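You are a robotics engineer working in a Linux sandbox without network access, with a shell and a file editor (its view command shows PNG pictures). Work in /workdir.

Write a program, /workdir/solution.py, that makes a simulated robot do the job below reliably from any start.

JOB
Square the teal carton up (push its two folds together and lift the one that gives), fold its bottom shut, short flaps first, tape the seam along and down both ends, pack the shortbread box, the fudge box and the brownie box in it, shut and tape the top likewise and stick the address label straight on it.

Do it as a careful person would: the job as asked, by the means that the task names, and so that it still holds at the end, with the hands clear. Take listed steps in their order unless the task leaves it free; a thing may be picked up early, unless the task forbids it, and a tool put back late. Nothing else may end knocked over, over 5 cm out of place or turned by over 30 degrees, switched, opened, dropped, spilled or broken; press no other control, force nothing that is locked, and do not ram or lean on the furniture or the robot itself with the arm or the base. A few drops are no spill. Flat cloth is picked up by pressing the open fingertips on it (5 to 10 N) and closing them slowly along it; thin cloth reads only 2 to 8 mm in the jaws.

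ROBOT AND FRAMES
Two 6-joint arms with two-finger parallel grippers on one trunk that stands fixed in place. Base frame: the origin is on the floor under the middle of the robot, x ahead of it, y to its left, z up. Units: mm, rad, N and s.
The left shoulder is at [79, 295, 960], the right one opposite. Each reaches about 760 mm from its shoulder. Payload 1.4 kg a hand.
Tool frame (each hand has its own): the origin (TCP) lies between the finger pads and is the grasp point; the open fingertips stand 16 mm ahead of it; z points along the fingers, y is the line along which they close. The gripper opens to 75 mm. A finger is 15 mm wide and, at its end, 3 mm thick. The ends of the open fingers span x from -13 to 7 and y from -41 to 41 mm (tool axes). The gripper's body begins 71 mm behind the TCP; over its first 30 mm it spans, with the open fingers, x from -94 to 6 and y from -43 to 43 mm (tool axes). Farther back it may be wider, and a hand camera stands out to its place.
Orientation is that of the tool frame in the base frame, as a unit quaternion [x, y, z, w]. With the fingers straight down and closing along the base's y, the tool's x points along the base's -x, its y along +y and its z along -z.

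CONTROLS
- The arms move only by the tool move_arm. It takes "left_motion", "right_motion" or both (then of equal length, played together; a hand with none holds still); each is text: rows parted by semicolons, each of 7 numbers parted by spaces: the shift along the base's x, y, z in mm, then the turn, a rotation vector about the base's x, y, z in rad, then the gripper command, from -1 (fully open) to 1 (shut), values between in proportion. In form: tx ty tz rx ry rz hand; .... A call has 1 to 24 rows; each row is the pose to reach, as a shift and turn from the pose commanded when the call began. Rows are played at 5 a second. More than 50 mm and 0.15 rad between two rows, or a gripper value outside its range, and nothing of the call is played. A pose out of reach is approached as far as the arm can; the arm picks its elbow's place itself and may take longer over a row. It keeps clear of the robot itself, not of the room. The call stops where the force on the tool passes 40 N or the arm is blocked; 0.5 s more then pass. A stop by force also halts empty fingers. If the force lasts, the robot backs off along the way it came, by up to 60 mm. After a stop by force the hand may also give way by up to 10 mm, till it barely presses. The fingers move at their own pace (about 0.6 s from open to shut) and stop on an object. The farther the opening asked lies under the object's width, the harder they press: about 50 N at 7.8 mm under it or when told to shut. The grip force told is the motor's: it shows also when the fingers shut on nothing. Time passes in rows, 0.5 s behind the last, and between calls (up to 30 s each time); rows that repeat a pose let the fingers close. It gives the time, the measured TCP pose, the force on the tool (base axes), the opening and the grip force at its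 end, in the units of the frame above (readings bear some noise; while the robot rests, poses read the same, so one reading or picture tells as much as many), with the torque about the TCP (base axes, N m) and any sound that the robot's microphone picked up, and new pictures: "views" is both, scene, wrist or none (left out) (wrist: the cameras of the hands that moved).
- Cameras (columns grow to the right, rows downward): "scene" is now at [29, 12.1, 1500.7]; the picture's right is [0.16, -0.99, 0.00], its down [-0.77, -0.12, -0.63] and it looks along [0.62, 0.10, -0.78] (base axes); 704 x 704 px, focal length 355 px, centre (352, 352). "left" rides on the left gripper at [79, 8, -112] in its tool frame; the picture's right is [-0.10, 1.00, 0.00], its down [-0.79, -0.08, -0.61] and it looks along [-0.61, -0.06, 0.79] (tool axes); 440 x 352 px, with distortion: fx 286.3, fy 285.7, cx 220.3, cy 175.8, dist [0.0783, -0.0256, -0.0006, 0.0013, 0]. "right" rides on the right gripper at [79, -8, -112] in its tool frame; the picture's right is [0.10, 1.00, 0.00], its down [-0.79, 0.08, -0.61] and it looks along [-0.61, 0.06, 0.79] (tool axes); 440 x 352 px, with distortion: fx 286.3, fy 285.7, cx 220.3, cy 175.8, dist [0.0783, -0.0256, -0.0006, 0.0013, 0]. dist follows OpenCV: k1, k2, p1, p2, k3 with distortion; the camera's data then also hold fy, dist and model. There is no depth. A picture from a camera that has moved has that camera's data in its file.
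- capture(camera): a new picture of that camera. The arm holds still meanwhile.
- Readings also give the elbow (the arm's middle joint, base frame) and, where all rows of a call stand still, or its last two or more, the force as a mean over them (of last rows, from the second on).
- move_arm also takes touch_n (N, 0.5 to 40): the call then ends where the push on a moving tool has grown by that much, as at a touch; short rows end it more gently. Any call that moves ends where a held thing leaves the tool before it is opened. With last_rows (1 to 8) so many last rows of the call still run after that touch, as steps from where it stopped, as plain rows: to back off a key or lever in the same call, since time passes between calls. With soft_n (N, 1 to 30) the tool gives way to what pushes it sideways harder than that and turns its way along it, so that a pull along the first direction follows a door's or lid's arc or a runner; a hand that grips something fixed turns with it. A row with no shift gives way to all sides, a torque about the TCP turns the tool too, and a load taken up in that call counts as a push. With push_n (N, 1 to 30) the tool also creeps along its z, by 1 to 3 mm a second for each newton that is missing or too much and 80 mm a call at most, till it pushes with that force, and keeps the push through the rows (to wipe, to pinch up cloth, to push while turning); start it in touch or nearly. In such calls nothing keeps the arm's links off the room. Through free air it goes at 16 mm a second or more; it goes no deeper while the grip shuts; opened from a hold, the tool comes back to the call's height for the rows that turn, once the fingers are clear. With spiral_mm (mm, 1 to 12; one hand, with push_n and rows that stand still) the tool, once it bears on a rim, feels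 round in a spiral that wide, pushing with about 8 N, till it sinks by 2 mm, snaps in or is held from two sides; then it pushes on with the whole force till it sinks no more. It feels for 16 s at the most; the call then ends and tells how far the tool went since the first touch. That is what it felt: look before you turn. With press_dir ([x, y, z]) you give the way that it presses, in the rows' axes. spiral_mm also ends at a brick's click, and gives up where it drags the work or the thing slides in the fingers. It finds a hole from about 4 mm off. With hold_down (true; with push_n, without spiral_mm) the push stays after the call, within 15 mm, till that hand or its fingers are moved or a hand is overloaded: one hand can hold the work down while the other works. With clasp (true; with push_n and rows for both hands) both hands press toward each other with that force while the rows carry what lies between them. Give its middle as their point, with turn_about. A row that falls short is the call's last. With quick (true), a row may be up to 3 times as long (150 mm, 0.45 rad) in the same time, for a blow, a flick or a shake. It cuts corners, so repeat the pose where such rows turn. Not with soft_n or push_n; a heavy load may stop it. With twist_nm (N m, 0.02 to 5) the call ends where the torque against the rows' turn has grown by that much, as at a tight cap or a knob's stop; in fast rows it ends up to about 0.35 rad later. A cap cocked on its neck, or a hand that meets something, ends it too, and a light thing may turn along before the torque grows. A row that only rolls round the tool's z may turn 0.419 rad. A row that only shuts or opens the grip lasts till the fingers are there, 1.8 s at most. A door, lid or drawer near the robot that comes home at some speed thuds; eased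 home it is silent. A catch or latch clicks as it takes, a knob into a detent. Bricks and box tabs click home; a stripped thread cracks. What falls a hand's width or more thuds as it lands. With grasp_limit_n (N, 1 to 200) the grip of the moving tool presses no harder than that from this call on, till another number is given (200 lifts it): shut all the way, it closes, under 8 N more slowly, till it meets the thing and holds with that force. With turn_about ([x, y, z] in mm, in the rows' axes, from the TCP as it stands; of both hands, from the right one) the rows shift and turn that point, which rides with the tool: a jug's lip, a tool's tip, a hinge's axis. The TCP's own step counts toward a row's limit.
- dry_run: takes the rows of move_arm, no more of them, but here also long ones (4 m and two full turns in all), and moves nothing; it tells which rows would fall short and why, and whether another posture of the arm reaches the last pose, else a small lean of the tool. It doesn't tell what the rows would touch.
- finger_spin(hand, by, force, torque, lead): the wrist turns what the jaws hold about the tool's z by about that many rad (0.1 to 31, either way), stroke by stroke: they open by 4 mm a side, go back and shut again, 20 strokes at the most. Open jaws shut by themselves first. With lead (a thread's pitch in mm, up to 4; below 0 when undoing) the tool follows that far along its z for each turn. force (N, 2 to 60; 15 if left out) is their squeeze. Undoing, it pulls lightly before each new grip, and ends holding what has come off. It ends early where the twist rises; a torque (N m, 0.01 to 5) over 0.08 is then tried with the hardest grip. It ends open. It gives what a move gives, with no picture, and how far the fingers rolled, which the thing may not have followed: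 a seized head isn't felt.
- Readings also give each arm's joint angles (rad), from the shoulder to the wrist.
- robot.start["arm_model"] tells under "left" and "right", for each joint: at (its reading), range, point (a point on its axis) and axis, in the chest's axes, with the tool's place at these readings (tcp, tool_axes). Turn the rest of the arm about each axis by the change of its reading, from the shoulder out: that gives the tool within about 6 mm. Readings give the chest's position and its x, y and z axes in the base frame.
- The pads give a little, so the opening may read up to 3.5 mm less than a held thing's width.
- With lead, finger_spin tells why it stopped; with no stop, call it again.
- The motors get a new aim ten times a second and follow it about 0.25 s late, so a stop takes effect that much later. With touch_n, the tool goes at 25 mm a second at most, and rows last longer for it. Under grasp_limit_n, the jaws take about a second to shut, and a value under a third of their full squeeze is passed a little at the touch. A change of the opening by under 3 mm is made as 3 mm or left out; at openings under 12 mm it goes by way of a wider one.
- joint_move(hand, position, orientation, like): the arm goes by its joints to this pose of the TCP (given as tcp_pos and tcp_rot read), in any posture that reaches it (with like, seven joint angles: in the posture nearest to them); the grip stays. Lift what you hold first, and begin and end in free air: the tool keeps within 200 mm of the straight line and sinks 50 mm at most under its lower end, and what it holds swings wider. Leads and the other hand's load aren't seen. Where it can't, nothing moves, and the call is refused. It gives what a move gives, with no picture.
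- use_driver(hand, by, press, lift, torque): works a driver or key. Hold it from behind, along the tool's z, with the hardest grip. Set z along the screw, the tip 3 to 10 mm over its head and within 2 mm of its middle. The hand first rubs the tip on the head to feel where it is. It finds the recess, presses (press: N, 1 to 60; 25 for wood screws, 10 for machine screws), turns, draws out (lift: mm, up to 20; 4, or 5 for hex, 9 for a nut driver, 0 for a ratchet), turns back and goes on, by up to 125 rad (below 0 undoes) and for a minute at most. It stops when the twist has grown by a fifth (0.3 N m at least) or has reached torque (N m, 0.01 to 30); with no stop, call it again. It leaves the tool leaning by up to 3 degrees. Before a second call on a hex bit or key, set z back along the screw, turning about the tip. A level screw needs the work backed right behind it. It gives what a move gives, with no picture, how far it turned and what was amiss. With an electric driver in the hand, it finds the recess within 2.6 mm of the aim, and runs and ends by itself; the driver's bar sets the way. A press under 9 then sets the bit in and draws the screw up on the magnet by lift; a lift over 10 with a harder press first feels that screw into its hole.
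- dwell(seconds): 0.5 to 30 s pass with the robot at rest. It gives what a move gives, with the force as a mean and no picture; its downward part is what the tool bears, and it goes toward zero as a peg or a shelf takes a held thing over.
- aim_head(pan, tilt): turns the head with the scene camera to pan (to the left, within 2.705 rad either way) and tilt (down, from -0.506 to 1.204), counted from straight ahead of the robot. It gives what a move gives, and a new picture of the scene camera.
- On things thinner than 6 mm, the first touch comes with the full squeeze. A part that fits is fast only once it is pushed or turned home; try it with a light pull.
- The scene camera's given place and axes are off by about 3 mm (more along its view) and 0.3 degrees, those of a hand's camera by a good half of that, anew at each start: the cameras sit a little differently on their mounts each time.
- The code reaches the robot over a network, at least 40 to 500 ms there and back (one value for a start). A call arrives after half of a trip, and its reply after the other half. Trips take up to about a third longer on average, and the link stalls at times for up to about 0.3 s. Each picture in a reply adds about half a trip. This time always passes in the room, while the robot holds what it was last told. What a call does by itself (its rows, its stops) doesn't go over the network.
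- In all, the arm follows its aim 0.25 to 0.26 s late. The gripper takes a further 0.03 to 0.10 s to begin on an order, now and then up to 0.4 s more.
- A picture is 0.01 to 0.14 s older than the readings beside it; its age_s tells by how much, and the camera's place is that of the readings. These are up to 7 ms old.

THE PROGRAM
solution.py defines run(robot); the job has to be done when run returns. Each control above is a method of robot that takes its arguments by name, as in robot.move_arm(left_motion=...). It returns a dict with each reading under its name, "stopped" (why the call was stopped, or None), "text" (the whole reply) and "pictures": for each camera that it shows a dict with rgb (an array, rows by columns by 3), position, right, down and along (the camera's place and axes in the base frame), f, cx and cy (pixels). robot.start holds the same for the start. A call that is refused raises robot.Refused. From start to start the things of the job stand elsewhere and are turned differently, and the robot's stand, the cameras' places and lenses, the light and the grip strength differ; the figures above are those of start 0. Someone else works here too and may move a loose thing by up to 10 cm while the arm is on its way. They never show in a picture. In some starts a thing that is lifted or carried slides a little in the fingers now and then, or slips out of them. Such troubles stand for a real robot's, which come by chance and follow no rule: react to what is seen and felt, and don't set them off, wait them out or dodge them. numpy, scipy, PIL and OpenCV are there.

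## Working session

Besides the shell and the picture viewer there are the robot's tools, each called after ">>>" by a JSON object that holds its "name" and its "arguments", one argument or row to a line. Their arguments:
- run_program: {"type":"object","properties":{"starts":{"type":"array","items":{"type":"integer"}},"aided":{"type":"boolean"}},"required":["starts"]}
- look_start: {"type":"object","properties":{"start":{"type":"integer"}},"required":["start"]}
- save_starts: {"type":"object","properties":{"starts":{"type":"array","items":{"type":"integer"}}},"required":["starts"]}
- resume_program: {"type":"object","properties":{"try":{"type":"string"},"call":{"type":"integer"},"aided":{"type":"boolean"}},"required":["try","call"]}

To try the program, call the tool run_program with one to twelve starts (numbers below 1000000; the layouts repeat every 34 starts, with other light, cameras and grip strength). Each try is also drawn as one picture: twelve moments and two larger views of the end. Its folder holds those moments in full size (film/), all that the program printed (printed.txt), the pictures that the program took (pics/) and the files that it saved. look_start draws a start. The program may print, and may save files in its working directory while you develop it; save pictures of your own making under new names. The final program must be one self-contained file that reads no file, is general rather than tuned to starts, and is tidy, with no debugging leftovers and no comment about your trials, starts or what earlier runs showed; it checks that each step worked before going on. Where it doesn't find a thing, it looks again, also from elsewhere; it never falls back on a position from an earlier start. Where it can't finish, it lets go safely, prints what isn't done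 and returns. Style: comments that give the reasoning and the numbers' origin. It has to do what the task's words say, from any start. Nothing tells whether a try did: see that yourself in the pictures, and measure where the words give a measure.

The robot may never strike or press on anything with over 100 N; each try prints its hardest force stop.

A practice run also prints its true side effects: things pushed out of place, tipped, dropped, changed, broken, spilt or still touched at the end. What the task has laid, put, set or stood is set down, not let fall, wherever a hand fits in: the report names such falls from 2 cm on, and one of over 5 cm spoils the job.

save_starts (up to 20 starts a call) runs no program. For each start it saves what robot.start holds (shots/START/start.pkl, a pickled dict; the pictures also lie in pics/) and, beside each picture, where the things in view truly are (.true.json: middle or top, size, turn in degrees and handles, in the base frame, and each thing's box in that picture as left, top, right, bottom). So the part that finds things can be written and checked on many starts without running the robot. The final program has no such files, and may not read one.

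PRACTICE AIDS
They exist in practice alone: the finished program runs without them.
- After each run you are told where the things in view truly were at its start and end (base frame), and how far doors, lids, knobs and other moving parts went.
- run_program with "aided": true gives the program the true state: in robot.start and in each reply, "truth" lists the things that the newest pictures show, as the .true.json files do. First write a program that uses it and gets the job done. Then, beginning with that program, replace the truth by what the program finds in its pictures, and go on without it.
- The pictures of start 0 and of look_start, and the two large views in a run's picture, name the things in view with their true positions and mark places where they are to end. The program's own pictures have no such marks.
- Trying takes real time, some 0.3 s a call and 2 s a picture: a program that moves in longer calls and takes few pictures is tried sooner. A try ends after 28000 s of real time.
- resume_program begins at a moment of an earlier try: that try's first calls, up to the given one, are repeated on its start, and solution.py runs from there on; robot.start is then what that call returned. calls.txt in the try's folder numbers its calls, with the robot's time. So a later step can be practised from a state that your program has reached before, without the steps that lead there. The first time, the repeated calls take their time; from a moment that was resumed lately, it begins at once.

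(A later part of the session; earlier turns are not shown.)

```bash
cd /workdir && cat v2/e_steps.py
```

```text
# ------------------------------------------------------------ squaring up

def flap_hand(c, dip, skew, side):
    """The right hand pointing along the back wall's bottom flap when that is raised by dip.

    Its camera is on the right, unless the carton is turned so far left that the wrist can't roll there.
    """
    along = c.R @ vec(0, np.cos(dip), -np.sin(dip))
    return axes(along * np.cos(skew) - c.R[:, 0] * np.sin(skew), x=c.R[:, 0] * side)


def lower_finger(p, R, width, force=ZERO):
    """The key that puts the tip of the lower finger at p."""
    return Key(p + R[:, 1] * np.sign(R[2, 1]) * width / 2, R, width, force)


PRY_X = -77.0  # along the back wall's flap, from its middle: here the front wall's flap lies flat beneath it, 5 mm lower
GRIP_X, GRIP_REACH = -10.0, 25.0


def crease(c, x=GRIP_X):
    return c.at(*(c.rise + (x, -RIM['long'], CARD / 2)))


def raised(c, dip):
    """Unit vectors out along the back wall's bottom flap, and off its outer face."""
    return c.R @ vec(0, -np.cos(dip), np.sin(dip)), c.R @ vec(0, np.sin(dip), np.cos(dip))


def flap_edge(c, angle, x=PRY_X):
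    out, off = raised(c, angle)
    return crease(c, x) + FLAP * out - CARD / 2 * off


def flap_key(c, dip, skew, side, x=GRIP_X, reach=GRIP_REACH, width=0.0):
    return Key(crease(c, x) + reach * raised(c, dip)[0], flap_hand(c, dip, skew, side), width)


def pick_flap_keys(c, v, side):
    """The left hand holds the flat carton down; the right lifts the upper flap's edge, bends it and takes it."""
    turn, dip, lift, x, y = v
    z = heading(turn, dip)
    hold = Key(c.at(x, y, CARD), axes(z, y=cross(Z, z)), 75)
    R = flap_hand(c, lift, 0, side)
    right = [lower_finger(flap_edge(c, 0) + 12 * c.R[:, 1] + 60 * Z, R, PRY_WIDTH)]
    right += [lower_finger(flap_edge(c, angle) + 5 * R[:, 2], R, PRY_WIDTH, 5 * Z + 2.5 * c.R[:, 1]) for angle in (0, rad(35))]
    right += [flap_key(c, angle, 0, side, PRY_X, 55).but(torque=-LONG_NM * c.R[:, 0]) for angle in (lift, rad(60))]
    right += [flap_key(c, lift, 0, side, PRY_X, reach, 44) for reach in (55, 84)]
    return {'left': [hold.but(60 * Z)] + [hold.but(force=-HOLD_N * Z - c.R[:, 1])] * 6, 'right': right}


def entry_keys(c, lift, skew, side):
    """The jaws slide over the raised flap, and close in as they near the table."""
    now = -c.flaps[BOTTOM, 'back']
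    way = (now, 92, 50), (now, 68, 50), (0.8 * now + 0.2 * lift, 48, 40), ((now + lift) / 2, GRIP_REACH, 22), (lift, GRIP_REACH, 0)
    return [flap_key(c, angle, skew, side, reach=reach, width=width).but(R=flap_hand(c, lift, skew, side)) for angle, reach, width in way]


RAISED, ENOUGH = rad(34), rad(22)  # how far the flap stays up after prying, and how far it has to for the jaws
HOLD_N = 13.0
PRY_WIDTH = 36.0
LONG_NM = 0.4


def swing_stages(c, v):
    """The carton as the left fold is pushed toward the right one and that rises."""
    shears = np.linspace(max(c.shear, rad(4)), rad(104), 11)
    parts = np.clip(shears / rad(80) - 0.3, 0, 1)
    shifts = np.outer(parts - parts[0], c.R @ vec(v[5], v[6], 0))
    return [c.but(x=c.x + x, y=c.y + y, shear=shear) for shear, (x, y, _) in zip(shears, shifts)]


def swing_keys(c, v, side):
    turn, dip0, dip1, lift, skew = v[:5]
    left, right = [], []
    for now in swing_stages(c, v):
        wall = c.R @ now.rise / SHORT
        push = (5 - 1.1 * now.shear) * cross(c.R[:, 1], wall)
        z = heading(turn, dip0 + (dip1 - dip0) * min(1, now.shear / rad(80)))
        left.append(Key(now.at(-LONG / 2, -20, 0) + 28 * wall - 5 * unit(push), axes(z, x=cross(z, Z)), 0, push))
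        key = flap_key(now, lift, skew, side)
        right.append(key.but(force=-push, torque=cross(left[-1].p - key.p, -push) / 1000))
    return {'left': left, 'right': right}


def overbend_stages(c):
    return [c.but(shear=s) for s in np.linspace(c.shear, rad(135), 4)]


def overbend_keys(c, lift, skew, side):
    keys = []
    for now in overbend_stages(c):
        key, force = flap_key(now, lift, skew, side), -5 * Z - c.R[:, 0] * (now.shear < rad(125))
        keys.append(key.but(force=force, torque=cross(now.at(-70, -RIM['long'], 0) - key.p, force) / 1000))
    return keys


def with_flap(c, dip):
    return c.but(flaps={**c.flaps, (BOTTOM, 'back'): -dip})


def camera_side(c):
    return 1 if inverse('right', crease(c), flap_hand(c, rad(55), 0, 1))[1] > 0.15 else -1


def plan_pry(c, things):
    def margins(v):
        keys = pick_flap_keys(c, v, camera_side(c))
        # Held far to the side of the wedge the carton would turn, held far behind it, tip up.
        return np.r_[rate(keys, things, table=False), 24 + v[3] / 3, 22 - v[4] / 2, 90 - 85 * v[2]]
    v, margin = best(margins, [*rad([-100, 46, 45]), 20, -10], [*rad([-115, 44, 35]), -30, -30], [*rad([-40, 85, 55]), 25, 20])
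    return pick_flap_keys(c, v, camera_side(c)), v[2], margin


def plan_swing(c, things):
    side = camera_side(c)

    def margins(v):
        stages = swing_stages(c, v)
        keys = {h: k[::2] for h, k in swing_keys(c, v, side).items()}
        bent = overbend_stages(stages[-1])
        walls = np.vstack([s.panels()[name].corners() for s in bent[1::2] for name in ('left', (TOP, 'left'), (BOTTOM, 'left'))])
        return np.r_[rate(keys, things, lambda i: [stages[2 * i].panels()[n] for n in ('left', (BOTTOM, 'left'), (BOTTOM, 'front'))], 35),
                     rate({'right': entry_keys(c, *v[3:5], side)[:1] + overbend_keys(stages[-1], *v[3:5], side)[1::2]}, things),
                     min(b.distance(walls).min() for b in things), v[5] - 25, 50 - abs(v[6]) / 2]
    swing, margin = best(margins, [*rad([-70, 70, 42, 35, 0]), 70, 0], [*rad([-100, 38, 28, 28, -30]), 0, 0], [*rad([-35, 85, 70, 50, 30]), 100, 40])
    return swing, side, margin


# ------------------------------------------------------------- standing up

def hanging(c, key):
    """Corners of a carton held by its flap, in the tool's axes."""
    return (np.vstack([b.corners() for b in c.blocks()]) - key.p) @ key.R


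def stand_keys(c, key, to, dip, skew, side):
    """Half a turn of the wrist swings the carton from lying to hanging by its flap, with that end up."""
    flap = with_flap(to, 0.7 * dip).panels()[BOTTOM, 'back']
    along = -flap.R[:, 1]
    R = axes(along * np.cos(skew) - to.R[:, 0] * np.sin(skew), x=to.R[:, 0] * side)
    end = Key(flap.at(0, GRIP_REACH - FLAP / 2, 0) + GRIP_X * to.R[:, 0], R)
    corners = np.vstack([hanging(with_flap(c, dip), key), hanging(with_flap(c, dip - rad(25)), key)])
    q0, q1 = solve('right', [key, end])[0]
    keys = [key.but(25 * Z)]
    for part in np.linspace(0, 1, 9):
        R = forward('right', q0 + (q1 - q0) * part)[1]
        p = key.p + (end.p - key.p) * part
        p[2] = TABLE + 20 - (corners @ R[2]).min()
        keys.append(Key(p, R, 0, Z))
    return keys + [end.but(force=-2 * Z)], corners


# ------------------------------------------------------------ turning over

CLASP = 7.0  # N; the carton weighs 1 N, and still swivels freely between two fingertips at this force
PIVOT = vec(0, 0, -50)  # where the short walls are clasped, from their middle in the carton's own axes


def clasp_key(c, hand, pivot, v):
    """A corner of the shut fingertips on the short wall on the hand's own side."""
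    turn, dip, roll = v[:3] if hand == 'left' else v[3:]
    inward = SIDE[hand] * c.R[:, 0]
    z = heading(azimuth(inward) + turn, dip)
    R = axes(z, y=cross(Z, z)) @ spin(2, roll)
    return Key(pivot - (LONG / 2 + CARD) * inward + R @ (np.clip(inward @ R * 3, -1, 1) * (7, 3, 0)), R, 0, CLASP * inward)


def lay_down_keys(c, to, v):
    """Lifted between two fingertips near its front wall, the carton tilts onto its back wall by its own weight.

    The edge on which it tilts is 180 mm from the fingertips, and hardly leaves the table. One that lies already is only moved.
    """
    start, end = [now.middle + now.R @ PIVOT for now in (c, to)]
    over = vec(*(end - 30 * cross(Z, to.R[:, 0]))[:2], TABLE + 192) if c.turns == 1 else end + 8 * Z
    paths = {}
    for hand in HANDS:
        keys = [clasp_key(now, hand, p, v) for now, p in ((c, start), (to, over), (to, end - 3 * Z))]
        first, last = [[k.but(-gap * unit(k.force), force=ZERO) for gap in (25, 0)] for k in keys[::2]]
        paths[hand] = first + [keys[0], keys[1].but(weight=0.5), keys[2]] + last[::-1]
    return paths


def plan_lay_down(c, to, things):
    # The ends of the carton sweep discs about the fingertips, which the hands keep off.
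    def margins(_, v):
        keys = {h: [k[i] for i in (0, 2, 3, 4, 6)] for h, k in lay_down_keys(c, to, v).items()}
        middles = (keys['left'][i].p / 2 + keys['right'][i].p / 2 for i in range(5))
        swept = [[Block(m, spin(2, now.yaw), (LONG + 2 * CARD, 300, 300))] for m, now in zip(middles, (c, c, to, to, to))]
        slant = [abs(k[1].R[:, :2].T @ unit(k[1].force)).min() for k in keys.values()]
        return np.r_[rate(keys, things, swept.__getitem__, 30), 150 * min(slant)]
    firsts = [[0.3, 0.55, 0, -1.0, 0.65, roll] for roll in (0.4, 1.0, 1.6)]
    _, v, margin = best_of(margins, [(None, first, [-0.7, 0.2, -1.8, -1.4, 0.2, -1.8], [0.7, 1.0, 1.8, 0.3, 1.2, 1.8]) for first in firsts], 150)
    return lay_down_keys(c, to, v), margin


def upright_keys(c, to, name, v, side):
    """A lying carton is taken by its upper flap, turned just above the table and stood on it.

    A level hand would have its wrist on the robot's plate, so it begins with a part of the turn.
    """
    aside, skew, begun = v
    grip = grip_key(c, name, c.flaps[name], 44, aside, skew, side)
    corners = np.vstack([b.corners() for b in c.blocks()]) - c.middle
    keys = []
    for part in np.linspace(begun, 1, 7):
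        turn = from_vector(part * to_vector(to.R @ c.R.T))
        middle = vec(*(c.middle + part * (to.middle - c.middle))[:2], TABLE + 14 - (corners @ turn[2]).min())
        keys.append(Key(middle + turn @ (grip.p - c.middle), turn @ grip.R, weight=1.0, centre=(c.middle - grip.p) @ grip.R))
    first, last = grip.but(R=keys[0].R, width=50), keys[-1].but(-14 * Z, weight=0, width=30)
    entry = first.but(45 * c.panels()[name].R[:, 1] - 15 * grip.R[:, 2])
    return [entry, first, first.but(8 * Z, width=0)] + keys + [last.but(width=0, force=-1.5 * Z), last, last.but(70 * Z)]


def plan_upright(c, to, things):
    name = TOP, 'front'
    others = [[b for panel, b in now.panels().items() if panel != name] for now in (c, to)]

    def margins(way, v):
        keys = upright_keys(c, to, name, v, way[1])
        return np.r_[rate({way[0]: keys[:2] + keys[-2:]}, things, lambda i: others[i // 2], 30), rate({way[0]: keys[3:10:2]}, things), 45 - 100 * v[2]]
    ranges = [([aside * s, -skew * s, 0.15], [-50, min(0, -1.1 * s), 0], [50, max(0, -1.1 * s), 0.24]) for s in (1, -1) for aside, skew in ((20, 0.6), (-40, 0.8))]
    (hand, side), v, margin = best_of(margins, [((h, s), *r) for h in HANDS for s in (1, -1) for r in ranges], 50)
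    return hand, upright_keys(c, to, name, v, side), margin, v


# ---------------------------------------------------------------- folding

def long_walls(c):
    """Of a standing carton, the wall toward the robot and the one away from it."""
    return ('front', 'back') if c.turns == 1 else ('back', 'front')


def folded(c, walls, angle):
    return c.but(flaps={**c.flaps, **{(upper_end(c), wall): angle for wall in walls}})


def on_flap(c, wall, angle, reach, aside):
    """A point on the outer face of an upper flap that is folded by angle, and the face's normal."""
    flap = folded(c, [wall], angle).panels()[upper_end(c), wall]
    across = c.R[:, 0] if wall in ('front', 'back') else cross(Z, c.R[:, 0])
    return flap.at(0, reach - FLAP / 2, CARD / 2) + aside * across, flap.R[:, 2]


def grip_key(c, name, angle, reach, aside, skew, side):
    """The fingers on both faces of a flap that is folded by angle, pointing at its crease."""
    flap = c.but(flaps={**c.flaps, name: angle}).panels()[name]
    across, along = flap.R[:, 0], flap.R[:, 1]
    R = axes(across * np.sin(skew) - along * np.cos(skew), x=across * side)
    return Key(flap.at(aside, reach - FLAP / 2, 0), R)


def bend_keys(c, wall, v, side):
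    """A flap is bent by turning the hand that grips it: that puts no sideways force on the light carton."""
    aside, skew, end = v
    name, short = (upper_end(c), wall), wall in HANDS
    keys = [grip_key(c, name, angle, 52, aside, skew, side) for angle in np.linspace(c.flaps[name], end, 6)]
    hinge = unit(cross(*[c.but(flaps={**c.flaps, name: a}).panels()[name].R[:, 1] for a in (0, 1)]))
    rest = grip_key(c, name, 0.58 * end, 52, aside, skew, side)
    # Enough weight is put on the wall below for the crease's torque not to tip the carton.
    down, wall_top = -(2.5 if short else 5) * Z, c.panels()[wall].middle
    torque = (SHORT_NM if short else LONG_NM) * hinge
    return ([keys[0].but(-55 * keys[0].R[:, 2], width=40), keys[0].but(width=40), keys[0]]
            + [k.but(force=down, torque=torque + (not short) * cross(wall_top - k.p, down) / 1000) for k in keys[1:]]
            + [rest, rest.but(width=30), rest.but(-55 * rest.R[:, 2], width=30)])


def plan_bend(c, wall, things, rounds=80):
    others = [b for name, b in c.panels().items() if name != (upper_end(c), wall)]
    if wall in HANDS:
        ranges = [([-30 * skew, skew, rad(48)], [-30, -0.9, rad(42)], [30, 0.9, rad(60)]) for skew in (-0.6, 0, 0.6)]
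    else:  # a long flap is taken by a corner, so far askew that the gripper's body passes beyond the other one's end
        ranges = [([84 * s, -1.2 * s, rad(75)], [84 * s, min(-1.14 * s, -1.5 * s), rad(74)], [84 * s, max(-1.14 * s, -1.5 * s), rad(76)]) for s in (1, -1)]

    def margins(way, v):
        keys = bend_keys(c, wall, v, way[1])
        return np.r_[rate({way[0]: [keys[i] for i in (0, 1, 5, 6, 7)]}, things, lambda i: others, 30), (v[2] - rad(25)) * 80]
    (hand, side), v, margin = best_of(margins, [((h, s), *r) for h in HANDS for s in (1, -1) for r in ranges], rounds)
    return hand, side, margin, v


SHORT_NM = 0.25
LEVER = 55.0
OVERBENT = rad(142)  # a flap springs back to 0.6 of the angle at which it was held


def short_key(c, hand, angle, push, v, lever=LEVER):
    """A fingertip on the short flap on the hand's own side."""
    turn0, turn1, dip0, dip1, roll, aside = v[:6] if hand == 'left' else v[6:]
    inward, part = SIDE[hand] * c.R[:, 0], np.clip((angle - rad(30)) / (OVERBENT - rad(30)), 0, 1)
    p, normal = on_flap(c, hand, angle, lever, aside)
    z = heading(azimuth(inward) + SIDE[hand] * (turn0 + (turn1 - turn0) * part), dip0 + (dip1 - dip0) * part)
    R = axes(z, x=-inward) @ spin(2, SIDE[hand] * roll)
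    # The flap trails the aim, and a push that leans toward the crease would slide the tip there.
    way = -on_flap(c, hand, angle - rad(18), lever, aside)[1]
    # In a carton that has sprung out of square the flaps would land on the long walls' rims: they are steered between them.
    steer = np.clip((np.pi / 2 - c.shear) / rad(10), 0, 0.55) * np.interp(angle, rad([50, 75, 115, 135]), (0, 1, 1, 0))
    return Key(p + R @ (np.clip(normal @ R * 3, -1, 1) * (7, 3, 0)), R, 0, push * (way + steer * cross(Z, inward)))


def short_state(c, hand, tip):
    """How far a short flap is folded if this fingertip lies on it, and how far from the crease that is."""
    inward = SIDE[hand] * c.R[:, 0]
    offset = tip - c.middle + (LONG + CARD) / 2 * inward - RIM['short'] * Z
    return np.arctan2(offset @ inward, offset[2]) + 5 / LEVER, np.hypot(offset @ inward, offset[2])


def plan_short(c, things, rounds=300):
    """Both short flaps are pushed in at once, so that the light carton stays where it is."""
    fixed = [b for name, b in c.panels().items() if name in HANDS or name in ((upper_end(c), 'front'), (upper_end(c), 'back'))]

    def margins(v):
        keys = {h: [short_key(c, h, a, SHORT_NM * 1000 / LEVER, v) for a in (rad(30), rad(70), rad(105), OVERBENT)] for h in HANDS}
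        return np.r_[rate(keys, things, lambda i: fixed, 15), [10 + 100 * solve(h, [short_key(c, h, 0, 0, v)])[2][0] for h in HANDS]]
    # The first guesses come from a long search for cartons at the station.
    first = [-0.1, -0.1, 0.61, 1.19, 1.6, 10, 1.19, 0.7, 0.61, 1.12, -0.5, 7] if c.turns == 1 else [-0.1, -0.5, 0.61, 1.15, 1.64, 10, 1, 0.57, 0.93, 1.08, -0.5, 10]
    return best(margins, first, [-0.5, -0.6, rad(35), rad(62), -0.6, -30] * 2, [1.3, 1.5, rad(70), rad(88), 1.7, 15] * 2, rounds)


def drag_keys(c, to, wall, v, side):
    """A standing carton is drawn to another place by one of its upper flaps."""
    name = upper_end(c), wall
    stages = [c.but(yaw=c.yaw + (to.yaw - c.yaw) * part).moved_to(c.middle + (to.middle - c.middle) * part) for part in np.linspace(0, 1, 5)]
    keys = [grip_key(now, name, c.flaps[name], 40, *v, side) for now in stages]
    first, last = keys[0].but(width=40), keys[-1].but(width=30)
    return [first.but(-65 * first.R[:, 2]), first, keys[0]] + [k.but(5 * Z) for k in keys] + [keys[-1], last, last.but(-65 * last.R[:, 2])], stages


def plan_drag(c, to, things, rounds=40):
    def margins(way, v):
        hand, wall, side = way
        keys, stages = drag_keys(c, to, wall, v, side)
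        others = [[b for name, b in now.panels().items() if name != (upper_end(c), wall)] for now in stages[::4]]
        return rate({hand: [keys[i] for i in (0, 1, -2, -1)]}, things, lambda i: others[i // 2], 30)
    ways = [(h, w, s) for h in HANDS for w in WALLS for s in (1, -1) if abs(c.flaps[upper_end(c), w]) < rad(50)]
    (hand, wall, side), v, margin = best_of(margins, [(way, [0, 0], [-25, -0.7], [25, 0.7]) for way in ways], rounds)
    return hand, drag_keys(c, to, wall, v, side)[0], margin, v
```

```bash
cd /workdir && cat v2/a_geo.py v2/c_things.py
```

```text
"""Make up, pack, tape and label the teal carton with two arms.

Units are mm, rad, N and s in the robot's base frame. A hand's pose is the
point midway between its fingertips together with its tool axes.
"""
import re
from contextlib import suppress

import cv2
import numpy as np
from scipy.optimize import least_squares
from scipy.spatial.distance import cdist
from scipy.spatial.transform import Rotation

X, Y, Z = np.eye(3)
ZERO = np.zeros(3)
rad = np.radians
HANDS = ('left', 'right')
SIDE = {'left': 1, 'right': -1}
TABLE = 740.0  # height of the table top


class Trouble(Exception):
    """A step did not come out as it should."""


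# ---------------------------------------------------------------- geometry

def vec(*v):
    return np.array(v if len(v) > 1 else v[0], float)


def norm(v):
    return np.linalg.norm(v, axis=-1)


def unit(v):
    return np.asarray(v, float) / norm(v)[..., None]


def cross(u, v):
    return vec(u[1] * v[2] - u[2] * v[1], u[2] * v[0] - u[0] * v[2], u[0] * v[1] - u[1] * v[0])


def wrap(angle, period=2 * np.pi):
    return (angle + period / 2) % period - period / 2


def spin(axis, angle):
    """Rotation matrices about the x (0), y (1) or z (2) axis; angle may be an array."""
    R = np.zeros(np.shape(angle) + (3, 3))
    i, j = (axis + 1) % 3, (axis + 2) % 3
    R[..., axis, axis] = 1
    R[..., i, i] = R[..., j, j] = np.cos(angle)
    R[..., j, i] = np.sin(angle)
    R[..., i, j] = -np.sin(angle)
    return R


def from_vector(v):
    return Rotation.from_rotvec(v).as_matrix()


def to_vector(R):
    return Rotation.from_matrix(R).as_rotvec()


def axes(z, x=None, y=None):
    """Axes with the given z, and x or y as near as may be to the given one."""
    z = unit(z)
    y = unit(cross(z, x) if y is None else y - (y @ z) * z)
    return np.column_stack([cross(y, z), y, z])


def heading(azimuth, dip=0.0):
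    return vec(np.cos(azimuth) * np.cos(dip), np.sin(azimuth) * np.cos(dip), -np.sin(dip))


def azimuth(v):
    return np.arctan2(v[1], v[0])


class Block:
    """A box in space: middle, axes (columns) and full size."""

    def __init__(self, middle, R, size):
        self.middle, self.R, self.size = vec(middle), R, vec(size)

    def distance(self, points):
        d = abs((points - self.middle) @ self.R) - self.size / 2
        return norm(np.maximum(d, 0)) + np.minimum(d.max(-1), 0)

    def at(self, *local):
        return self.middle + self.R @ vec(local)

    def corners(self):
        signs = vec([[i, j, k] for i in (-1, 1) for j in (-1, 1) for k in (-1, 1)])
        return self.middle + (signs * self.size / 2) @ self.R.T

    def placed(self, origin, R):
        return Block(origin + R @ self.middle, R @ self.R, self.size)


# -------------------------------------------------------------- kinematics
# Link lengths and ranges are those of robot.start["arm_model"]. The six angles
# used here are shoulder yaw, shoulder pitch, elbow, wrist pitch, wrist yaw, roll.

RANGE = vec([[-2.58, 3.01], [-1.535, 2.059], [0.035, 3.054], [-1.535, 1.535], [-1.535, 1.535], [-2.059, 2.059]])
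UPPER, FORE = 264.0, np.hypot(245, 60)
TOOL = vec([[0, 0, 1], [0, 1, 0], [-1, 0, 0]])  # tool axes in the last link's
TIP = vec(44, 0, 182.3)  # fingertips from the wrist, in tool axes
AHEAD = 16.0  # fingertips ahead of the TCP


def shoulder(hand):
    return vec(60, 300 * SIDE[hand], 960)


def links(hand, q):
    """Origin and axes of the upper arm, forearm, pitch link and tool for joint angles q."""
    q = np.asarray(q)
    R = spin(2, q[..., 0])
    top = shoulder(hand) + 20 * R[..., 0]
    R1 = R @ spin(1, q[..., 1])
    elbow = top + UPPER * R1[..., 2]
    R2 = R1 @ spin(1, q[..., 2] - np.pi / 2)
    pitch = elbow + R2 @ vec(245, 0, 60)
    R3 = R2 @ spin(1, q[..., 3])
    wrist = pitch + 74 * R3[..., 0]
    T = R3 @ spin(2, q[..., 4]) @ spin(0, q[..., 5]) @ TOOL
    return (top, R1), (elbow, R2), (pitch, R3), (wrist + T @ TIP, T)


def forward(hand, q):
    return links(hand, q)[3]


def inverse(hand, p, R):
    """Joint angles for poses, and how far (rad) each pose keeps from the nearest limit."""
    w = p - R @ TIP - shoulder(hand)
    yaw = np.arctan2(w[..., 1], w[..., 0])
    M = spin(2, -yaw) @ R
    wrist_yaw = np.arcsin(np.clip(M[..., 1, 2], -1, 1))
    pitch = np.arctan2(-M[..., 2, 2], M[..., 0, 2])
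    out = np.hypot(w[..., 0], w[..., 1]) - 20 - 74 * np.cos(pitch)
    up = w[..., 2] + 74 * np.sin(pitch)
    d = np.maximum(np.hypot(out, up), 1)
    lift = np.arctan2(out, up) - np.arccos(np.clip((UPPER ** 2 + d * d - FORE ** 2) / (2 * UPPER * d), -1, 1))
    slope = np.arctan2(UPPER * np.cos(lift) - up, out - UPPER * np.sin(lift)) + np.arctan2(60, 245)
    M = spin(2, -wrist_yaw) @ spin(1, -pitch) @ M
    roll = np.arctan2(M[..., 2, 1], M[..., 1, 1])
    q = np.stack([yaw, lift, wrap(slope - lift) + np.pi / 2, wrap(pitch - slope), wrist_yaw, roll], -1)
    room = np.minimum(q - RANGE[:, 0], RANGE[:, 1] - q).min(-1)
    return q, np.minimum(room, (UPPER + FORE - 2 - d) / 60)


def jacobian(hand, q):
    """Fingertip motion (m, rad) for each radian of each joint."""
    (top, R1), (elbow, _), (pitch, R3), (tip, T) = links(hand, q)
    wrist = tip - T @ TIP
    axis = np.stack([Z + 0 * tip] + [R1[..., 1]] * 3 + [R3[..., 2], T[..., 2]], -2)
    through = np.stack([shoulder(hand) + 0 * tip, top, elbow, pitch, wrist, wrist], -2)
    return np.concatenate([np.cross(axis, (tip[..., None, :] - through) / 1000), axis], -1)


def hand_shape():
    """Balls that cover the shut hand (tool axes, from the fingertips): x, y, z, radius, jaw."""
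    balls = []
    # The finger is a wedge: upright on the camera's side, sloping on the other, thickening upward.
    for back, x0 in ((0, -8), (10, -15), (22, -25), (38, -40), (58, -62), (70, -92)):
        for x in np.linspace(x0, 6, 2 + int((6 - x0) / 25)):
            balls += [(x, s * (3 + back * 0.29), -back, 0, s) for s in (-1, 1)]
    balls += [(x, y, -86, 12, 0) for x in np.linspace(-87, -3, 6) for y in (-34, -12, 12, 34) if x in (-87, -3) or abs(y) > 30]
    balls += [(-44, 0, z, 32, 0) for z in (-120, -150, -182)]
    balls += [(x, 0, -132, 8, 0) for x in (0, 20, 40, 60)] + [(85, y, -134, 17, 0) for y in (-8, 8)]  # camera
    return vec(balls)


HAND_BALLS = hand_shape()
FORE_BALLS = vec([[245, 0, 60, 50], [185, 0, 60, 42], [125, 0, 55, 42], [65, 0, 40, 56], [0, 0, 10, 85]])
PITCH_BALLS = vec([[81, 0, 72, 33], [51, 0, 70, 32], [74, 0, 45, 32], [66, 0, 2, 33], [24, 0, 30, 33]])
RADII = np.r_[HAND_BALLS[:, 3], FORE_BALLS[:, 3], PITCH_BALLS[:, 3]]
# How far each ball lies from the fingertips: the first centimetres are meant to touch the work.
BEHIND = np.r_[-HAND_BALLS[:, 2], np.full(10, 200.0)]


def arm_balls(hand, q, width):
    """Centres of the balls that cover hand, wrist and forearm, for rows of joint angles."""
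    _, (elbow, R2), (pitch, R3), (tip, T) = links(hand, q)
    local = HAND_BALLS[:, :3] + np.multiply.outer(np.multiply.outer(width / 2, HAND_BALLS[:, 4]), Y)
    parts = (tip, T, local), (elbow, R2, FORE_BALLS[:, :3]), (pitch, R3, PITCH_BALLS[:, :3])
    return np.concatenate([p[:, None] + b @ R.transpose(0, 2, 1) for p, R, b in parts], 1)


def arm_gap(left, right):
    return min((cdist(a, b) - RADII - RADII[:, None]).min() for a, b in zip(left, right))


# ------------------------------------------------------------------ things

LONG, SHORT, CARD, FLAP = 210.0, 150.0, 3.5, 76.0  # the carton's inside, its card and its flaps
RIM = {'long': 50.5, 'short': 47.0}  # the flaps' creases, from the middle of the walls
WALLS = ('front', 'left', 'back', 'right')
BOTTOM, TOP = -1, 1
BOXES = {'shortbread box': (120, 50, 38), 'fudge box': (90, 48, 32), 'brownie box': (75, 52, 36)}
GUN_WEIGHT, GUN_CENTRE = 4.6, vec(-135, 45, 0)


class Carton:
    """The carton as twelve panels.

    Its own axes are x along the front wall, y toward its top and z toward the back wall; the origin
    is the middle of the front wall's inner face. shear is the angle between front and left wall (near
    zero when flat), flaps[end, wall] how far a flap is folded in. It rests on the table after so many
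    quarter turns about x: lying, bottom up, lying on its back wall, upright.
    """

    def __init__(self, x, y, yaw, turns=0, shear=rad(2), flaps=None):
        self.x, self.y, self.yaw, self.turns, self.shear = x, y, yaw, turns, shear
        self.flaps = dict(flaps or {(end, wall): 0.0 for end in (BOTTOM, TOP) for wall in WALLS})

    def but(self, **changes):
        return Carton(**{**vars(self), **changes})

    @property
    def R(self):
        return spin(2, self.yaw) @ spin(0, -self.turns * np.pi / 2)

    @property
    def origin(self):
        height = (CARD, RIM['long'] + FLAP, CARD + SHORT * np.sin(self.shear), RIM['long'] + CARD / 2)[self.turns]
        return vec(self.x, self.y, TABLE + height)

    @property
    def rise(self):
        """From the front wall to the back wall, in the carton's own axes."""
        return SHORT * vec(np.cos(self.shear), 0, np.sin(self.shear))

    @property
    def middle(self):
        return self.at(*self.rise / 2)

    def at(self, *local):
        return self.origin + self.R @ vec(local)

    def moved_to(self, middle):
        x, y = vec(self.x, self.y) + middle[:2] - self.middle[:2]
        return self.but(x=x, y=y)

    def own_panels(self):
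        up = self.rise / SHORT
        side = cross(up, Y)
        walls = {'front': (ZERO, -Z), 'back': (self.rise, Z),
                 'left': (self.rise / 2 - LONG / 2 * X, side), 'right': (self.rise / 2 + LONG / 2 * X, -side)}
        panels = {}
        for wall, (inner, out) in walls.items():
            width, rim = (LONG, RIM['long']) if wall in ('front', 'back') else (SHORT, RIM['short'])
            middle = inner + out * CARD / 2
            panels[wall] = Block(middle, axes(out, y=Y), (width + CARD, 2 * rim, CARD))
            for end in (BOTTOM, TOP):
                c, s = np.cos(self.flaps[end, wall]), np.sin(self.flaps[end, wall])
                along = end * c * Y - s * out
                R = axes(c * out + end * s * Y, y=along)
                panels[end, wall] = Block(middle + end * rim * Y + along * FLAP / 2, R, (width - 6, FLAP, CARD))
        return panels

    def panels(self):
        origin, R = self.origin, self.R
        return {name: b.placed(origin, R) for name, b in self.own_panels().items()}

    def blocks(self):
        return list(self.panels().values())

    def body(self):
        """The walls and what they enclose, as one block."""
        return Block(self.middle, self.R, (LONG + 2 * CARD, 2 * RIM['long'] + CARD, SHORT + 2 * CARD))

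    def gap(self, block):
        """How far the walls keep from a block that stands on the table."""
        body = self.body()
        points = vec([body.at(*body.size * (x, y, z)) for x in np.linspace(-0.5, 0.5, 9) for y in (-0.5, 0, 0.5) for z in (-0.5, 0, 0.5)])
        return block.distance(points * (1, 1, 0) + TABLE * Z).min()


def upper_end(c):
    return BOTTOM if c.turns == 1 else TOP


def flat_at(x, y, yaw):
    return Carton(0, 0, yaw).moved_to(vec(x, y))


def box_at(name, x, y, yaw):
    return Block((x, y, TABLE + BOXES[name][2] / 2), spin(2, yaw), BOXES[name])


# The gun's own axes: x from handle to nose, y toward the side with the roll, z off the table
# when it lies there; the origin is the middle of its roller.
HANDLE = Block((-235, 29, 0), np.eye(3), (120, 22, 32))
GUN = [HANDLE, Block((-113, 58, 0), np.eye(3), (104, 104, 58)), Block((-30, 16, 0), np.eye(3), (84, 56, 58))]


def gun_at(x, y, yaw):
    """The roller and axes of the gun lying with its centre of gravity at x, y."""
    return vec(x, y, TABLE + 29) - spin(2, yaw) @ GUN_CENTRE, spin(2, yaw)


def label_at(x, y, yaw):
    """The label on its feeder, whose edge it overhangs by 20 mm toward -x."""
    return Block((x, y, TABLE + 75), spin(2, yaw), (90, 56, 0.3))


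def tray_at(x, y, yaw, height=16):
    """The wooden tray of another job, to the left."""
    return Block((x, y, TABLE + height / 2), spin(2, yaw), (260, 190, height))


def solid(name, place):
    """The blocks that a thing at its place takes up."""
    if name in BOXES:
        return [box_at(name, *place)]
    if name == 'tape gun':
        return [block.placed(*gun_at(*place)) for block in GUN]
    if name == 'label':
        label = label_at(*place)
        return [Block(label.at(38, 0, -37.5), label.R, (118, 120, 75)), label]
    return [tray_at(*place, 105)]  # with the biscuits that stand on it


DEPTH = 400.0  # of the free part of the table; behind it the leaflets lean back


def leaflets(edge):
    return Block((edge + DEPTH + 60, 0, TABLE + 130), spin(1, rad(23)), (10, 2000, 290))
```

```bash
cd /workdir && cat v2/b_arms.py; cat v2/i_run.py
```

```text
# ------------------------------------------------------------------ motion
# The joints are springs with dry friction. Both were measured from the readings:
# a row is commanded beyond its aim by the friction's lag and by the deflection
# that makes the wanted force, so forces need no sensor.

STIFFNESS = vec(80, 80, 80, 10, 10, 10)  # N m / rad
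LAG = vec(4.5, 13, 10, 11, 9, 8) / 1000  # rad


class Short(Trouble):
    """A row was not played to its end."""


class Key:
    """A pose to pass, the jaws' opening there, and the force (N) and torque (N m) to exert.

    weight (N) is what the hand carries besides, at centre in the tool's axes.
    """

    weight, centre = 0.0, ZERO

    def __init__(self, p, R, width=0.0, force=ZERO, torque=ZERO, weight=0.0, centre=ZERO):
        self.p, self.R, self.width = vec(p), R, float(width)
        self.force, self.torque, self.weight, self.centre = vec(force), vec(torque), weight, centre

    def load(self):
        lift = self.weight * Z
        return np.concatenate([self.force + lift, self.torque + cross(self.R @ self.centre, lift) / 1000])

    def but(self, shift=ZERO, **changes):
        return Key(**{**vars(self), 'p': self.p + shift, **changes})

    def towards(self, other, part):
        mix = {k: v + (getattr(other, k) - v) * part for k, v in vars(self).items() if k != 'R'}
        return Key(R=from_vector(to_vector(other.R @ self.R.T) * part) @ self.R, **mix)


def solve(hand, keys):
    """Joint angles at the keys, those to command for the keys' forces, and the room left to the limits."""
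    q, room = inverse(hand, vec([k.p for k in keys]), vec([k.R for k in keys]))
    load = vec([k.load() for k in keys])
    if not load.any():
        return q, q, room
    aim = q + (jacobian(hand, q) @ load[..., None])[..., 0] / STIFFNESS
    # The elbow must not be commanded through the stretched posture, at 0.24 rad.
    limit = np.minimum(np.minimum(aim - RANGE[:, 0], RANGE[:, 1] - aim).min(-1), aim[:, 2] - 0.35)
    return q, aim, np.minimum(room, limit)


class Arms:
    """Both arms, moved in true poses: the readings are corrected by the joints' zero errors."""

    def __init__(self, robot):
        self.robot = robot
        self.reading = dict(robot.start)
        self.zero = {h: np.zeros(6) for h in HANDS}
        self.bias = {h: np.zeros(6) for h in HANDS}
        self.commanded, self.goal, self.drift = {}, {}, {}
        self.stopped = []  # the hands that were stopped since they were last at rest
        for hand in HANDS:
            self.restart(hand, self.opening(hand))

    def restart(self, hand, width):
        """Take the measured pose as the commanded one, as the robot does after a stop."""
        R = Rotation.from_quat(self.reading[hand + '_tcp_rot']).as_matrix()
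        self.commanded[hand] = vec(self.reading[hand + '_tcp_pos']), R
        self.goal[hand] = Key(*self.pose(hand), width)
        self.drift[hand] = np.zeros(6)

    def resume(self, hand):
        """In free air after a stop: the pose that the robot then took is not told, so it is given a known one."""
        p, R = self.commanded[hand]
        self.stopped = [other for other in self.stopped if other != hand]
        with suppress(self.robot.Refused):
            self.note(self.robot.joint_move(hand=hand, position=p.tolist(), orientation=Rotation.from_matrix(R).as_quat().tolist(),
                                            like=list(self.reading[hand + '_joint angles'])))

    def note(self, reply):
        self.reading.update(reply)
        return reply

    def read_joints(self, hand):
        j, s = self.reading[hand + '_joint angles'], SIDE[hand]
        return vec(-s * j[0], j[1], j[3], j[4], s * (j[5] - np.pi / 2), -s * j[6])

    def joints(self, hand):
        return self.read_joints(hand) + self.zero[hand]

    def pose(self, hand):
        return forward(hand, self.joints(hand))

    def opening(self, hand):
        return self.reading[hand + '_grip_width']

    def push(self, hand):
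        """The force at the fingertips, from how far the joints are sprung; the wrist's tell it best."""
        q, aim, _ = solve(hand, [self.goal[hand]])
        torque = STIFFNESS * (aim[0] - self.joints(hand))
        doubt = STIFFNESS * LAG
        return np.linalg.lstsq(jacobian(hand, q[0])[:, :3] / doubt[:, None], torque / doubt, rcond=None)[0]

    def wait(self, seconds):
        self.note(self.robot.dwell(seconds=seconds))

    def rows(self, hand, keys):
        """TCP poses to command for the keys, and which way each joint's friction then acts."""
        q, aim, room = solve(hand, [self.goal[hand]] + keys)
        if room[1:].min() < min(room[0], 0) - 0.02:
            raise Trouble('a pose is out of the %s arm\'s reach' % hand)
        drift = [self.drift[hand]]
        for change in np.diff(q, axis=0):
            drift.append(np.clip(drift[-1] + change / 0.003, -1, 1))
        aim = aim[1:] - self.zero[hand] + self.bias[hand] + vec(drift[1:]) * LAG
        p, R = forward(hand, np.clip(aim, RANGE[:, 0] + 0.01, RANGE[:, 1] - 0.01))
        return p - AHEAD * R[..., 2], R, drift[1:]

    def move(self, step=35.0, options=None, **paths):
        """Take one or both hands through their keys, in step with each other, at most step mm a row."""
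        paths = {h: [p] if isinstance(p, Key) else list(p) for h, p in paths.items()}
        count = max(map(len, paths.values()))
        paths = {h: [self.goal[h]] + p + p[-1:] * (count - len(p)) for h, p in paths.items()}
        pieces = np.ones(count)
        for keys in paths.values():
            for i, (a, b) in enumerate(zip(keys, keys[1:])):
                pieces[i] = max(pieces[i], norm(b.p - a.p) / step, norm(to_vector(b.R @ a.R.T)) * 300 / step,
                                norm(b.force - a.force) / 2.5, abs(b.width - a.width) / 20)
        paths = {h: [a.towards(b, (j + 1) / n) for a, b, n in zip(keys, keys[1:], np.ceil(pieces - 1e-6))
                     for j in range(int(n))] for h, keys in paths.items()}
        rows = {h: list(zip(*self.rows(h, keys), keys)) for h, keys in paths.items()}
        self.keep_within_limits(rows)
        for first in range(0, len(next(iter(rows.values()))), 24):
            self.play({h: r[first:first + 24] for h, r in rows.items()}, options or {})

    def keep_within_limits(self, rows):
        """Halve the rows that would pass move_arm's 50 mm or 0.15 rad."""
        i = 0
        while i < len(next(iter(rows.values()))):
            before = {h: r[i - 1][:2] if i else self.commanded[h] for h, r in rows.items()}
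            steps = {h: (r[i][0] - before[h][0], to_vector(r[i][1] @ before[h][1].T)) for h, r in rows.items()}
            if all(norm(shift) < 49 and norm(turn) < 0.148 for shift, turn in steps.values()):
                i += 1
                continue
            for h, (shift, turn) in steps.items():
                rows[h].insert(i, (before[h][0] + shift / 2, from_vector(turn / 2) @ before[h][1]) + rows[h][i][2:])

    def play(self, rows, options):
        motion = {}
        for hand, part in rows.items():
            p0, R0 = self.commanded[hand]
            lines = [(*(p - p0), *to_vector(R @ R0.T), np.clip(1 - k.width / 37.5, -1, 1)) for p, R, _, k in part]
            motion[hand + '_motion'] = ';'.join(' '.join('%.4f' % v for v in line) for line in lines)
        reply = self.note(self.robot.move_arm(**motion, **options))
        short = re.findall(r'(\w+) hand out of reach.*?row (\d+).*?short by ([\d.]+) mm and ([\d.]+) rad', reply['text'])
        for hand, part in rows.items():
            part = [self.commanded[hand]] + part[:min([int(row) for _, row, *_ in short], default=24)]
            (p0, R0, *_), (p, R, self.drift[hand], self.goal[hand]) = part[-2:]
            # A row that falls short is the call's last, and stays commanded as far as it got.
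            turn = to_vector(R0 @ R.T)
            back = min(1, sum((float(mm) + 300 * float(angle)) / (norm(p0 - p) + 300 * norm(turn) + 0.1) for h, _, mm, angle in short if h == hand))
            self.commanded[hand] = p + back * (p0 - p), from_vector(back * turn) @ R
            if reply['stopped']:
                self.restart(hand, self.goal[hand].width)
                self.stopped.append(hand)
        if reply['stopped']:
            raise Trouble(reply['stopped'])
        if short:
            raise Short(next(line for line in reply['text'].splitlines() if 'out of reach' in line))

    def jaws(self, hand, width, **options):
        """Open or shut one hand where it is, and give the fingers time to arrive."""
        self.move(options=options, **{hand: [self.goal[hand].but(width=width)] * 3})

    def settle(self, *hands):
        """In free air, take out what the joints still miss of their goal."""
        for hand in hands:
            miss = solve(hand, [self.goal[hand]])[0][0] - self.joints(hand)
            self.bias[hand] = np.clip(self.bias[hand] + 0.7 * miss, -0.03, 0.03)


# ---------------------------------------------------------------- planning

# The robot's column, plate and shoulders, as large as dry_run shows it to take them, less 8 mm.
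BODY = [Block((0, 0, 1200), np.eye(3), (110, 110, 700)), Block((0, 0, 849), np.eye(3), (340, 960, 30))] + [
    Block(shoulder(hand), np.eye(3), (120, 110, 200)) for hand in HANDS]


def clearance(balls, blocks, spare=0.0):
    """Least gap between the arm and the blocks, sparing the first mm of the fingers."""
    keep = BEHIND >= spare
    gaps = [(b.distance(balls[..., keep, :]) - RADII[keep]).min() for b in blocks]
    # A sheet of card may pass between the balls: then there are some close to both of its faces.
    for sheet in (b for b, gap in zip(blocks, gaps[:]) if b.size[2] < 5 and gap < 16):
        local = (balls - sheet.middle) @ sheet.R
        inset = (sheet.size[:2] / 2 - abs(local[..., :2])).min(-1)
        gaps.append(-np.minimum(*[np.where(abs(local[..., 2] - side) < 9, inset, -99).max(-1) for side in (-9, 9)]).max())
    return min(gaps, default=99.0)


def rate(paths, blocks, work=None, spare=20.0, table=True):
    """Margins (mm) of hands' paths: to joint limits (100 mm a rad), things, the work and each other.

    work(i) gives the blocks that are being handled, as they stand at key i.
    """
    margins, aimed = [], []
    for hand, keys in paths.items():
        q, aim, room = solve(hand, keys)
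        width = vec([k.width for k in keys])
        balls = arm_balls(hand, q, width)
        margins += [100 * room.min(), clearance(balls, blocks + BODY)]
        if table:
            margins.append((balls[..., 2] - RADII - TABLE)[:, BEHIND >= spare].min() + 10)
        if work:
            margins.append(min(clearance(b, work(i), spare) for i, b in enumerate(balls)) + 10)
        # The robot keeps its arms apart by their commanded poses, not by the true ones.
        aimed.append((balls, balls if aim is q else arm_balls(hand, aim, width)))
        # It takes an arm for blocked that stays some 120 mm behind its command.
        margins.append(125 - norm(aimed[-1][1] - balls)[:, 0].max())
    if len(aimed) == 2:
        margins.append(min(arm_gap(a, b) for a, b in zip(*aimed)) - 15)
    return vec(margins)


def merit(margins):
    """A soft minimum, so that every narrow margin counts and none beyond some 40 mm does."""
    return -8 * np.logaddexp.reduce(-np.append(margins, 45) / 8)


def best(margins_of, first, low, high, rounds=250):
    """The numbers within bounds that give the widest margins, by a random climb from a first guess."""
    rng = np.random.default_rng(0)
    low, high = vec(low), vec(high)
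    x = np.clip(vec(first), low, high)
    top = merit(margins_of(x))
    for i in range(rounds):
        if top > 33:
            break
        width = (high - low) * 0.35 * 0.15 ** (i / rounds) * (rng.random(len(x)) < max(0.4, 1.5 / len(x)))
        trial = np.clip(x + width * rng.standard_normal(len(x)), low, high)
        value = merit(margins_of(trial)) if width.any() else top
        if value > top:
            x, top = trial, value
    return x, margins_of(x)


def best_of(margins_of, choices, rounds=80, tried=3):
    """The best of several ways, each given as (way, first guess, low, high); the most promising are refined."""
    choices = sorted(choices, key=lambda choice: -merit(margins_of(choice[0], vec(choice[1]))))
    found = []
    for way, *bounds in choices[:tried]:
        found.append((way, *best(lambda v: margins_of(way, v), *bounds, rounds)))
        if merit(found[-1][2]) > 25:
            break
    return max(found, key=lambda plan: merit(plan[2]))


def route(hand, start, goal, blocks, held=None, other=None):
    """Joint angles along a clear way from one key to another, or None.

    held are balls (tool axes: x, y, z, radius) of what the hand carries, other the balls of the other arm.
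    """
    (q0, q1), _, _ = solve(hand, [start, goal])
    radii = RADII if held is None else np.r_[RADII, held[:, 3]]

    def gaps(q):
        balls = arm_balls(hand, q, np.full(len(q), max(start.width, goal.width)))
        if held is not None:
            p, R = forward(hand, q)
            balls = np.concatenate([balls, p[:, None] + held[:, :3] @ R.transpose(0, 2, 1)], 1)
        d = [balls[..., 2] - TABLE] + [b.distance(balls) for b in blocks + BODY]
        if other is not None:
            d.append((cdist(balls.reshape(-1, 3), other) - RADII).min(1).reshape(len(q), -1) - 15)
        return (np.min(d, 0) - radii).min(1), balls

    def through(vias):
        stops = [q0] + vias + [q1]
        counts = [2 + int(abs((b - a) * (550, 550, 400, 300, 250, 200)).max() / 25) for a, b in zip(stops, stops[1:])]
        q = np.vstack([q0] + [np.linspace(a, b, n)[1:] for a, b, n in zip(stops, stops[1:], counts)])
        gap, balls = gaps(q)
        gone = np.r_[0, np.cumsum(norm(np.diff(balls, axis=0)).max(1))]
        # Near its two ends the way may be as narrow as they are.
        spare = gap - np.minimum(30, np.minimum(gap[0] + 0.15 * gone, gap[-1] + 0.15 * (gone[-1] - gone)) - 3)
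        return spare.min(), q, gone, vias, spare.argmin(), np.searchsorted(np.cumsum(vec(counts) - 1), spare.argmin())

    def near(key, shift):
        q, room = inverse(hand, key.p + shift, key.R)
        return [q] if room > 0.03 else []

    def varied(q, spread, lift):
        q = q + rng.normal(0, spread, 6) - rng.uniform(0, lift) * vec(0, 1, 0, 0, 0, 0)
        return np.clip(q, np.maximum(RANGE[:, 0] + 0.1, (-9, -9, 0.6, -9, -9, -9)), RANGE[:, 1] - 0.1)

    rng = np.random.default_rng(1)
    tries = [[]] + [near(start, h * Z) + near(goal, h * Z) for h in (60, 130)]
    tries += [near(start, -h * start.R[:, 2]) + near(goal, -h * goal.R[:, 2]) for h in (50, 100)]
    found = None
    for i in range(400):
        if i < len(tries):
            vias = tries[i]
        elif i < 70:
            ends = [near(k, rng.normal(0, 35, 3) + rng.uniform(0, 90) * Z - rng.uniform(0, 70) * k.R[:, 2]) for k in (start, goal)]
            vias = ends[0] + [varied((q0 + q1) / 2, 0.25, 0.6)] * (rng.random() < 0.6) + ends[1]
        else:  # the best way so far is bent where it is narrowest
            _, q, _, vias, narrowest, leg = found
            size = rng.uniform(0.03, 0.25)
            vias = vias[:leg] + [varied(q[narrowest], size, size)] + vias[leg:]
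            if len(vias) > 1 and rng.random() < len(vias) / 6:
                del vias[rng.choice([k for k in (leg - 1, leg + 1) if 0 <= k < len(vias)])]
        way = through(vias)
        if found is None or way[0] > found[0]:
            found = way
        if found[0] >= -i / 40:
            break
    return found[1:3] if found[0] > -14 else None


def travel(arms, blocks, held=None, step=42.0, **goals):
    """Take hands through free air to their goals: together where they keep apart, else one by one."""
    held = held or {}

    def balls(hand, key):
        return arm_balls(hand, solve(hand, [key])[0], vec([key.width]))[0]

    def keys(hand, way, count=None):
        q, gone = way
        count = count or 1 + int(gone[-1] / step)
        parts = np.arange(1, count + 1) / count
        p, R = forward(hand, np.column_stack([np.interp(parts * gone[-1], gone, j) for j in q.T]))
        return [arms.goal[hand].towards(goals[hand], f).but(p=a, R=b) for f, a, b in zip(parts, p, R)]

    if len(goals) == 2:
        ways = {h: route(h, arms.goal[h], goals[h], blocks, held.get(h)) for h in HANDS}
        if all(ways.values()) and not held:
            count = 1 + int(max(w[1][-1] for w in ways.values()) / step)
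            paths = {h: keys(h, ways[h], count) for h in HANDS}
            gap = [arm_gap(*([balls(h, paths[h][i])] for h in HANDS)) for i in range(count)]
            if min(gap) > min(40, gap[0] - 3, gap[-1] - 3):
                return arms.move(step=49, **paths)
    for order in (list(goals), list(goals)[::-1])[:len(goals)]:
        now, ways = dict(arms.goal), {}
        for hand in order:
            other = HANDS[hand == 'left']
            ways[hand] = route(hand, now[hand], goals[hand], blocks, held.get(hand), balls(other, now[other]))
            now[hand] = goals[hand]
        if all(ways.values()) and (len(goals) == 1 or arm_gap([balls(order[0], goals[order[0]])], [balls(order[1], arms.goal[order[1]])]) > 15):
            for hand in order:
                arms.move(step=49, **{hand: keys(hand, ways[hand])})
            return None
    raise Trouble('no clear way for the arm')


def run(robot):
    job = Job(robot)
    steps = job.steps()
    try:
        while steps:
            steps[0][1]()
            del steps[0]
        print('done')
    except Exception as trouble:  # whatever went wrong, the hands have to let go
        print('stopped: %s\nnot done: %s' % (trouble, ', '.join(name for name, _ in steps)))
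        for safe_end in (job.let_go, job.park):
            with suppress(Exception):
                safe_end()
```

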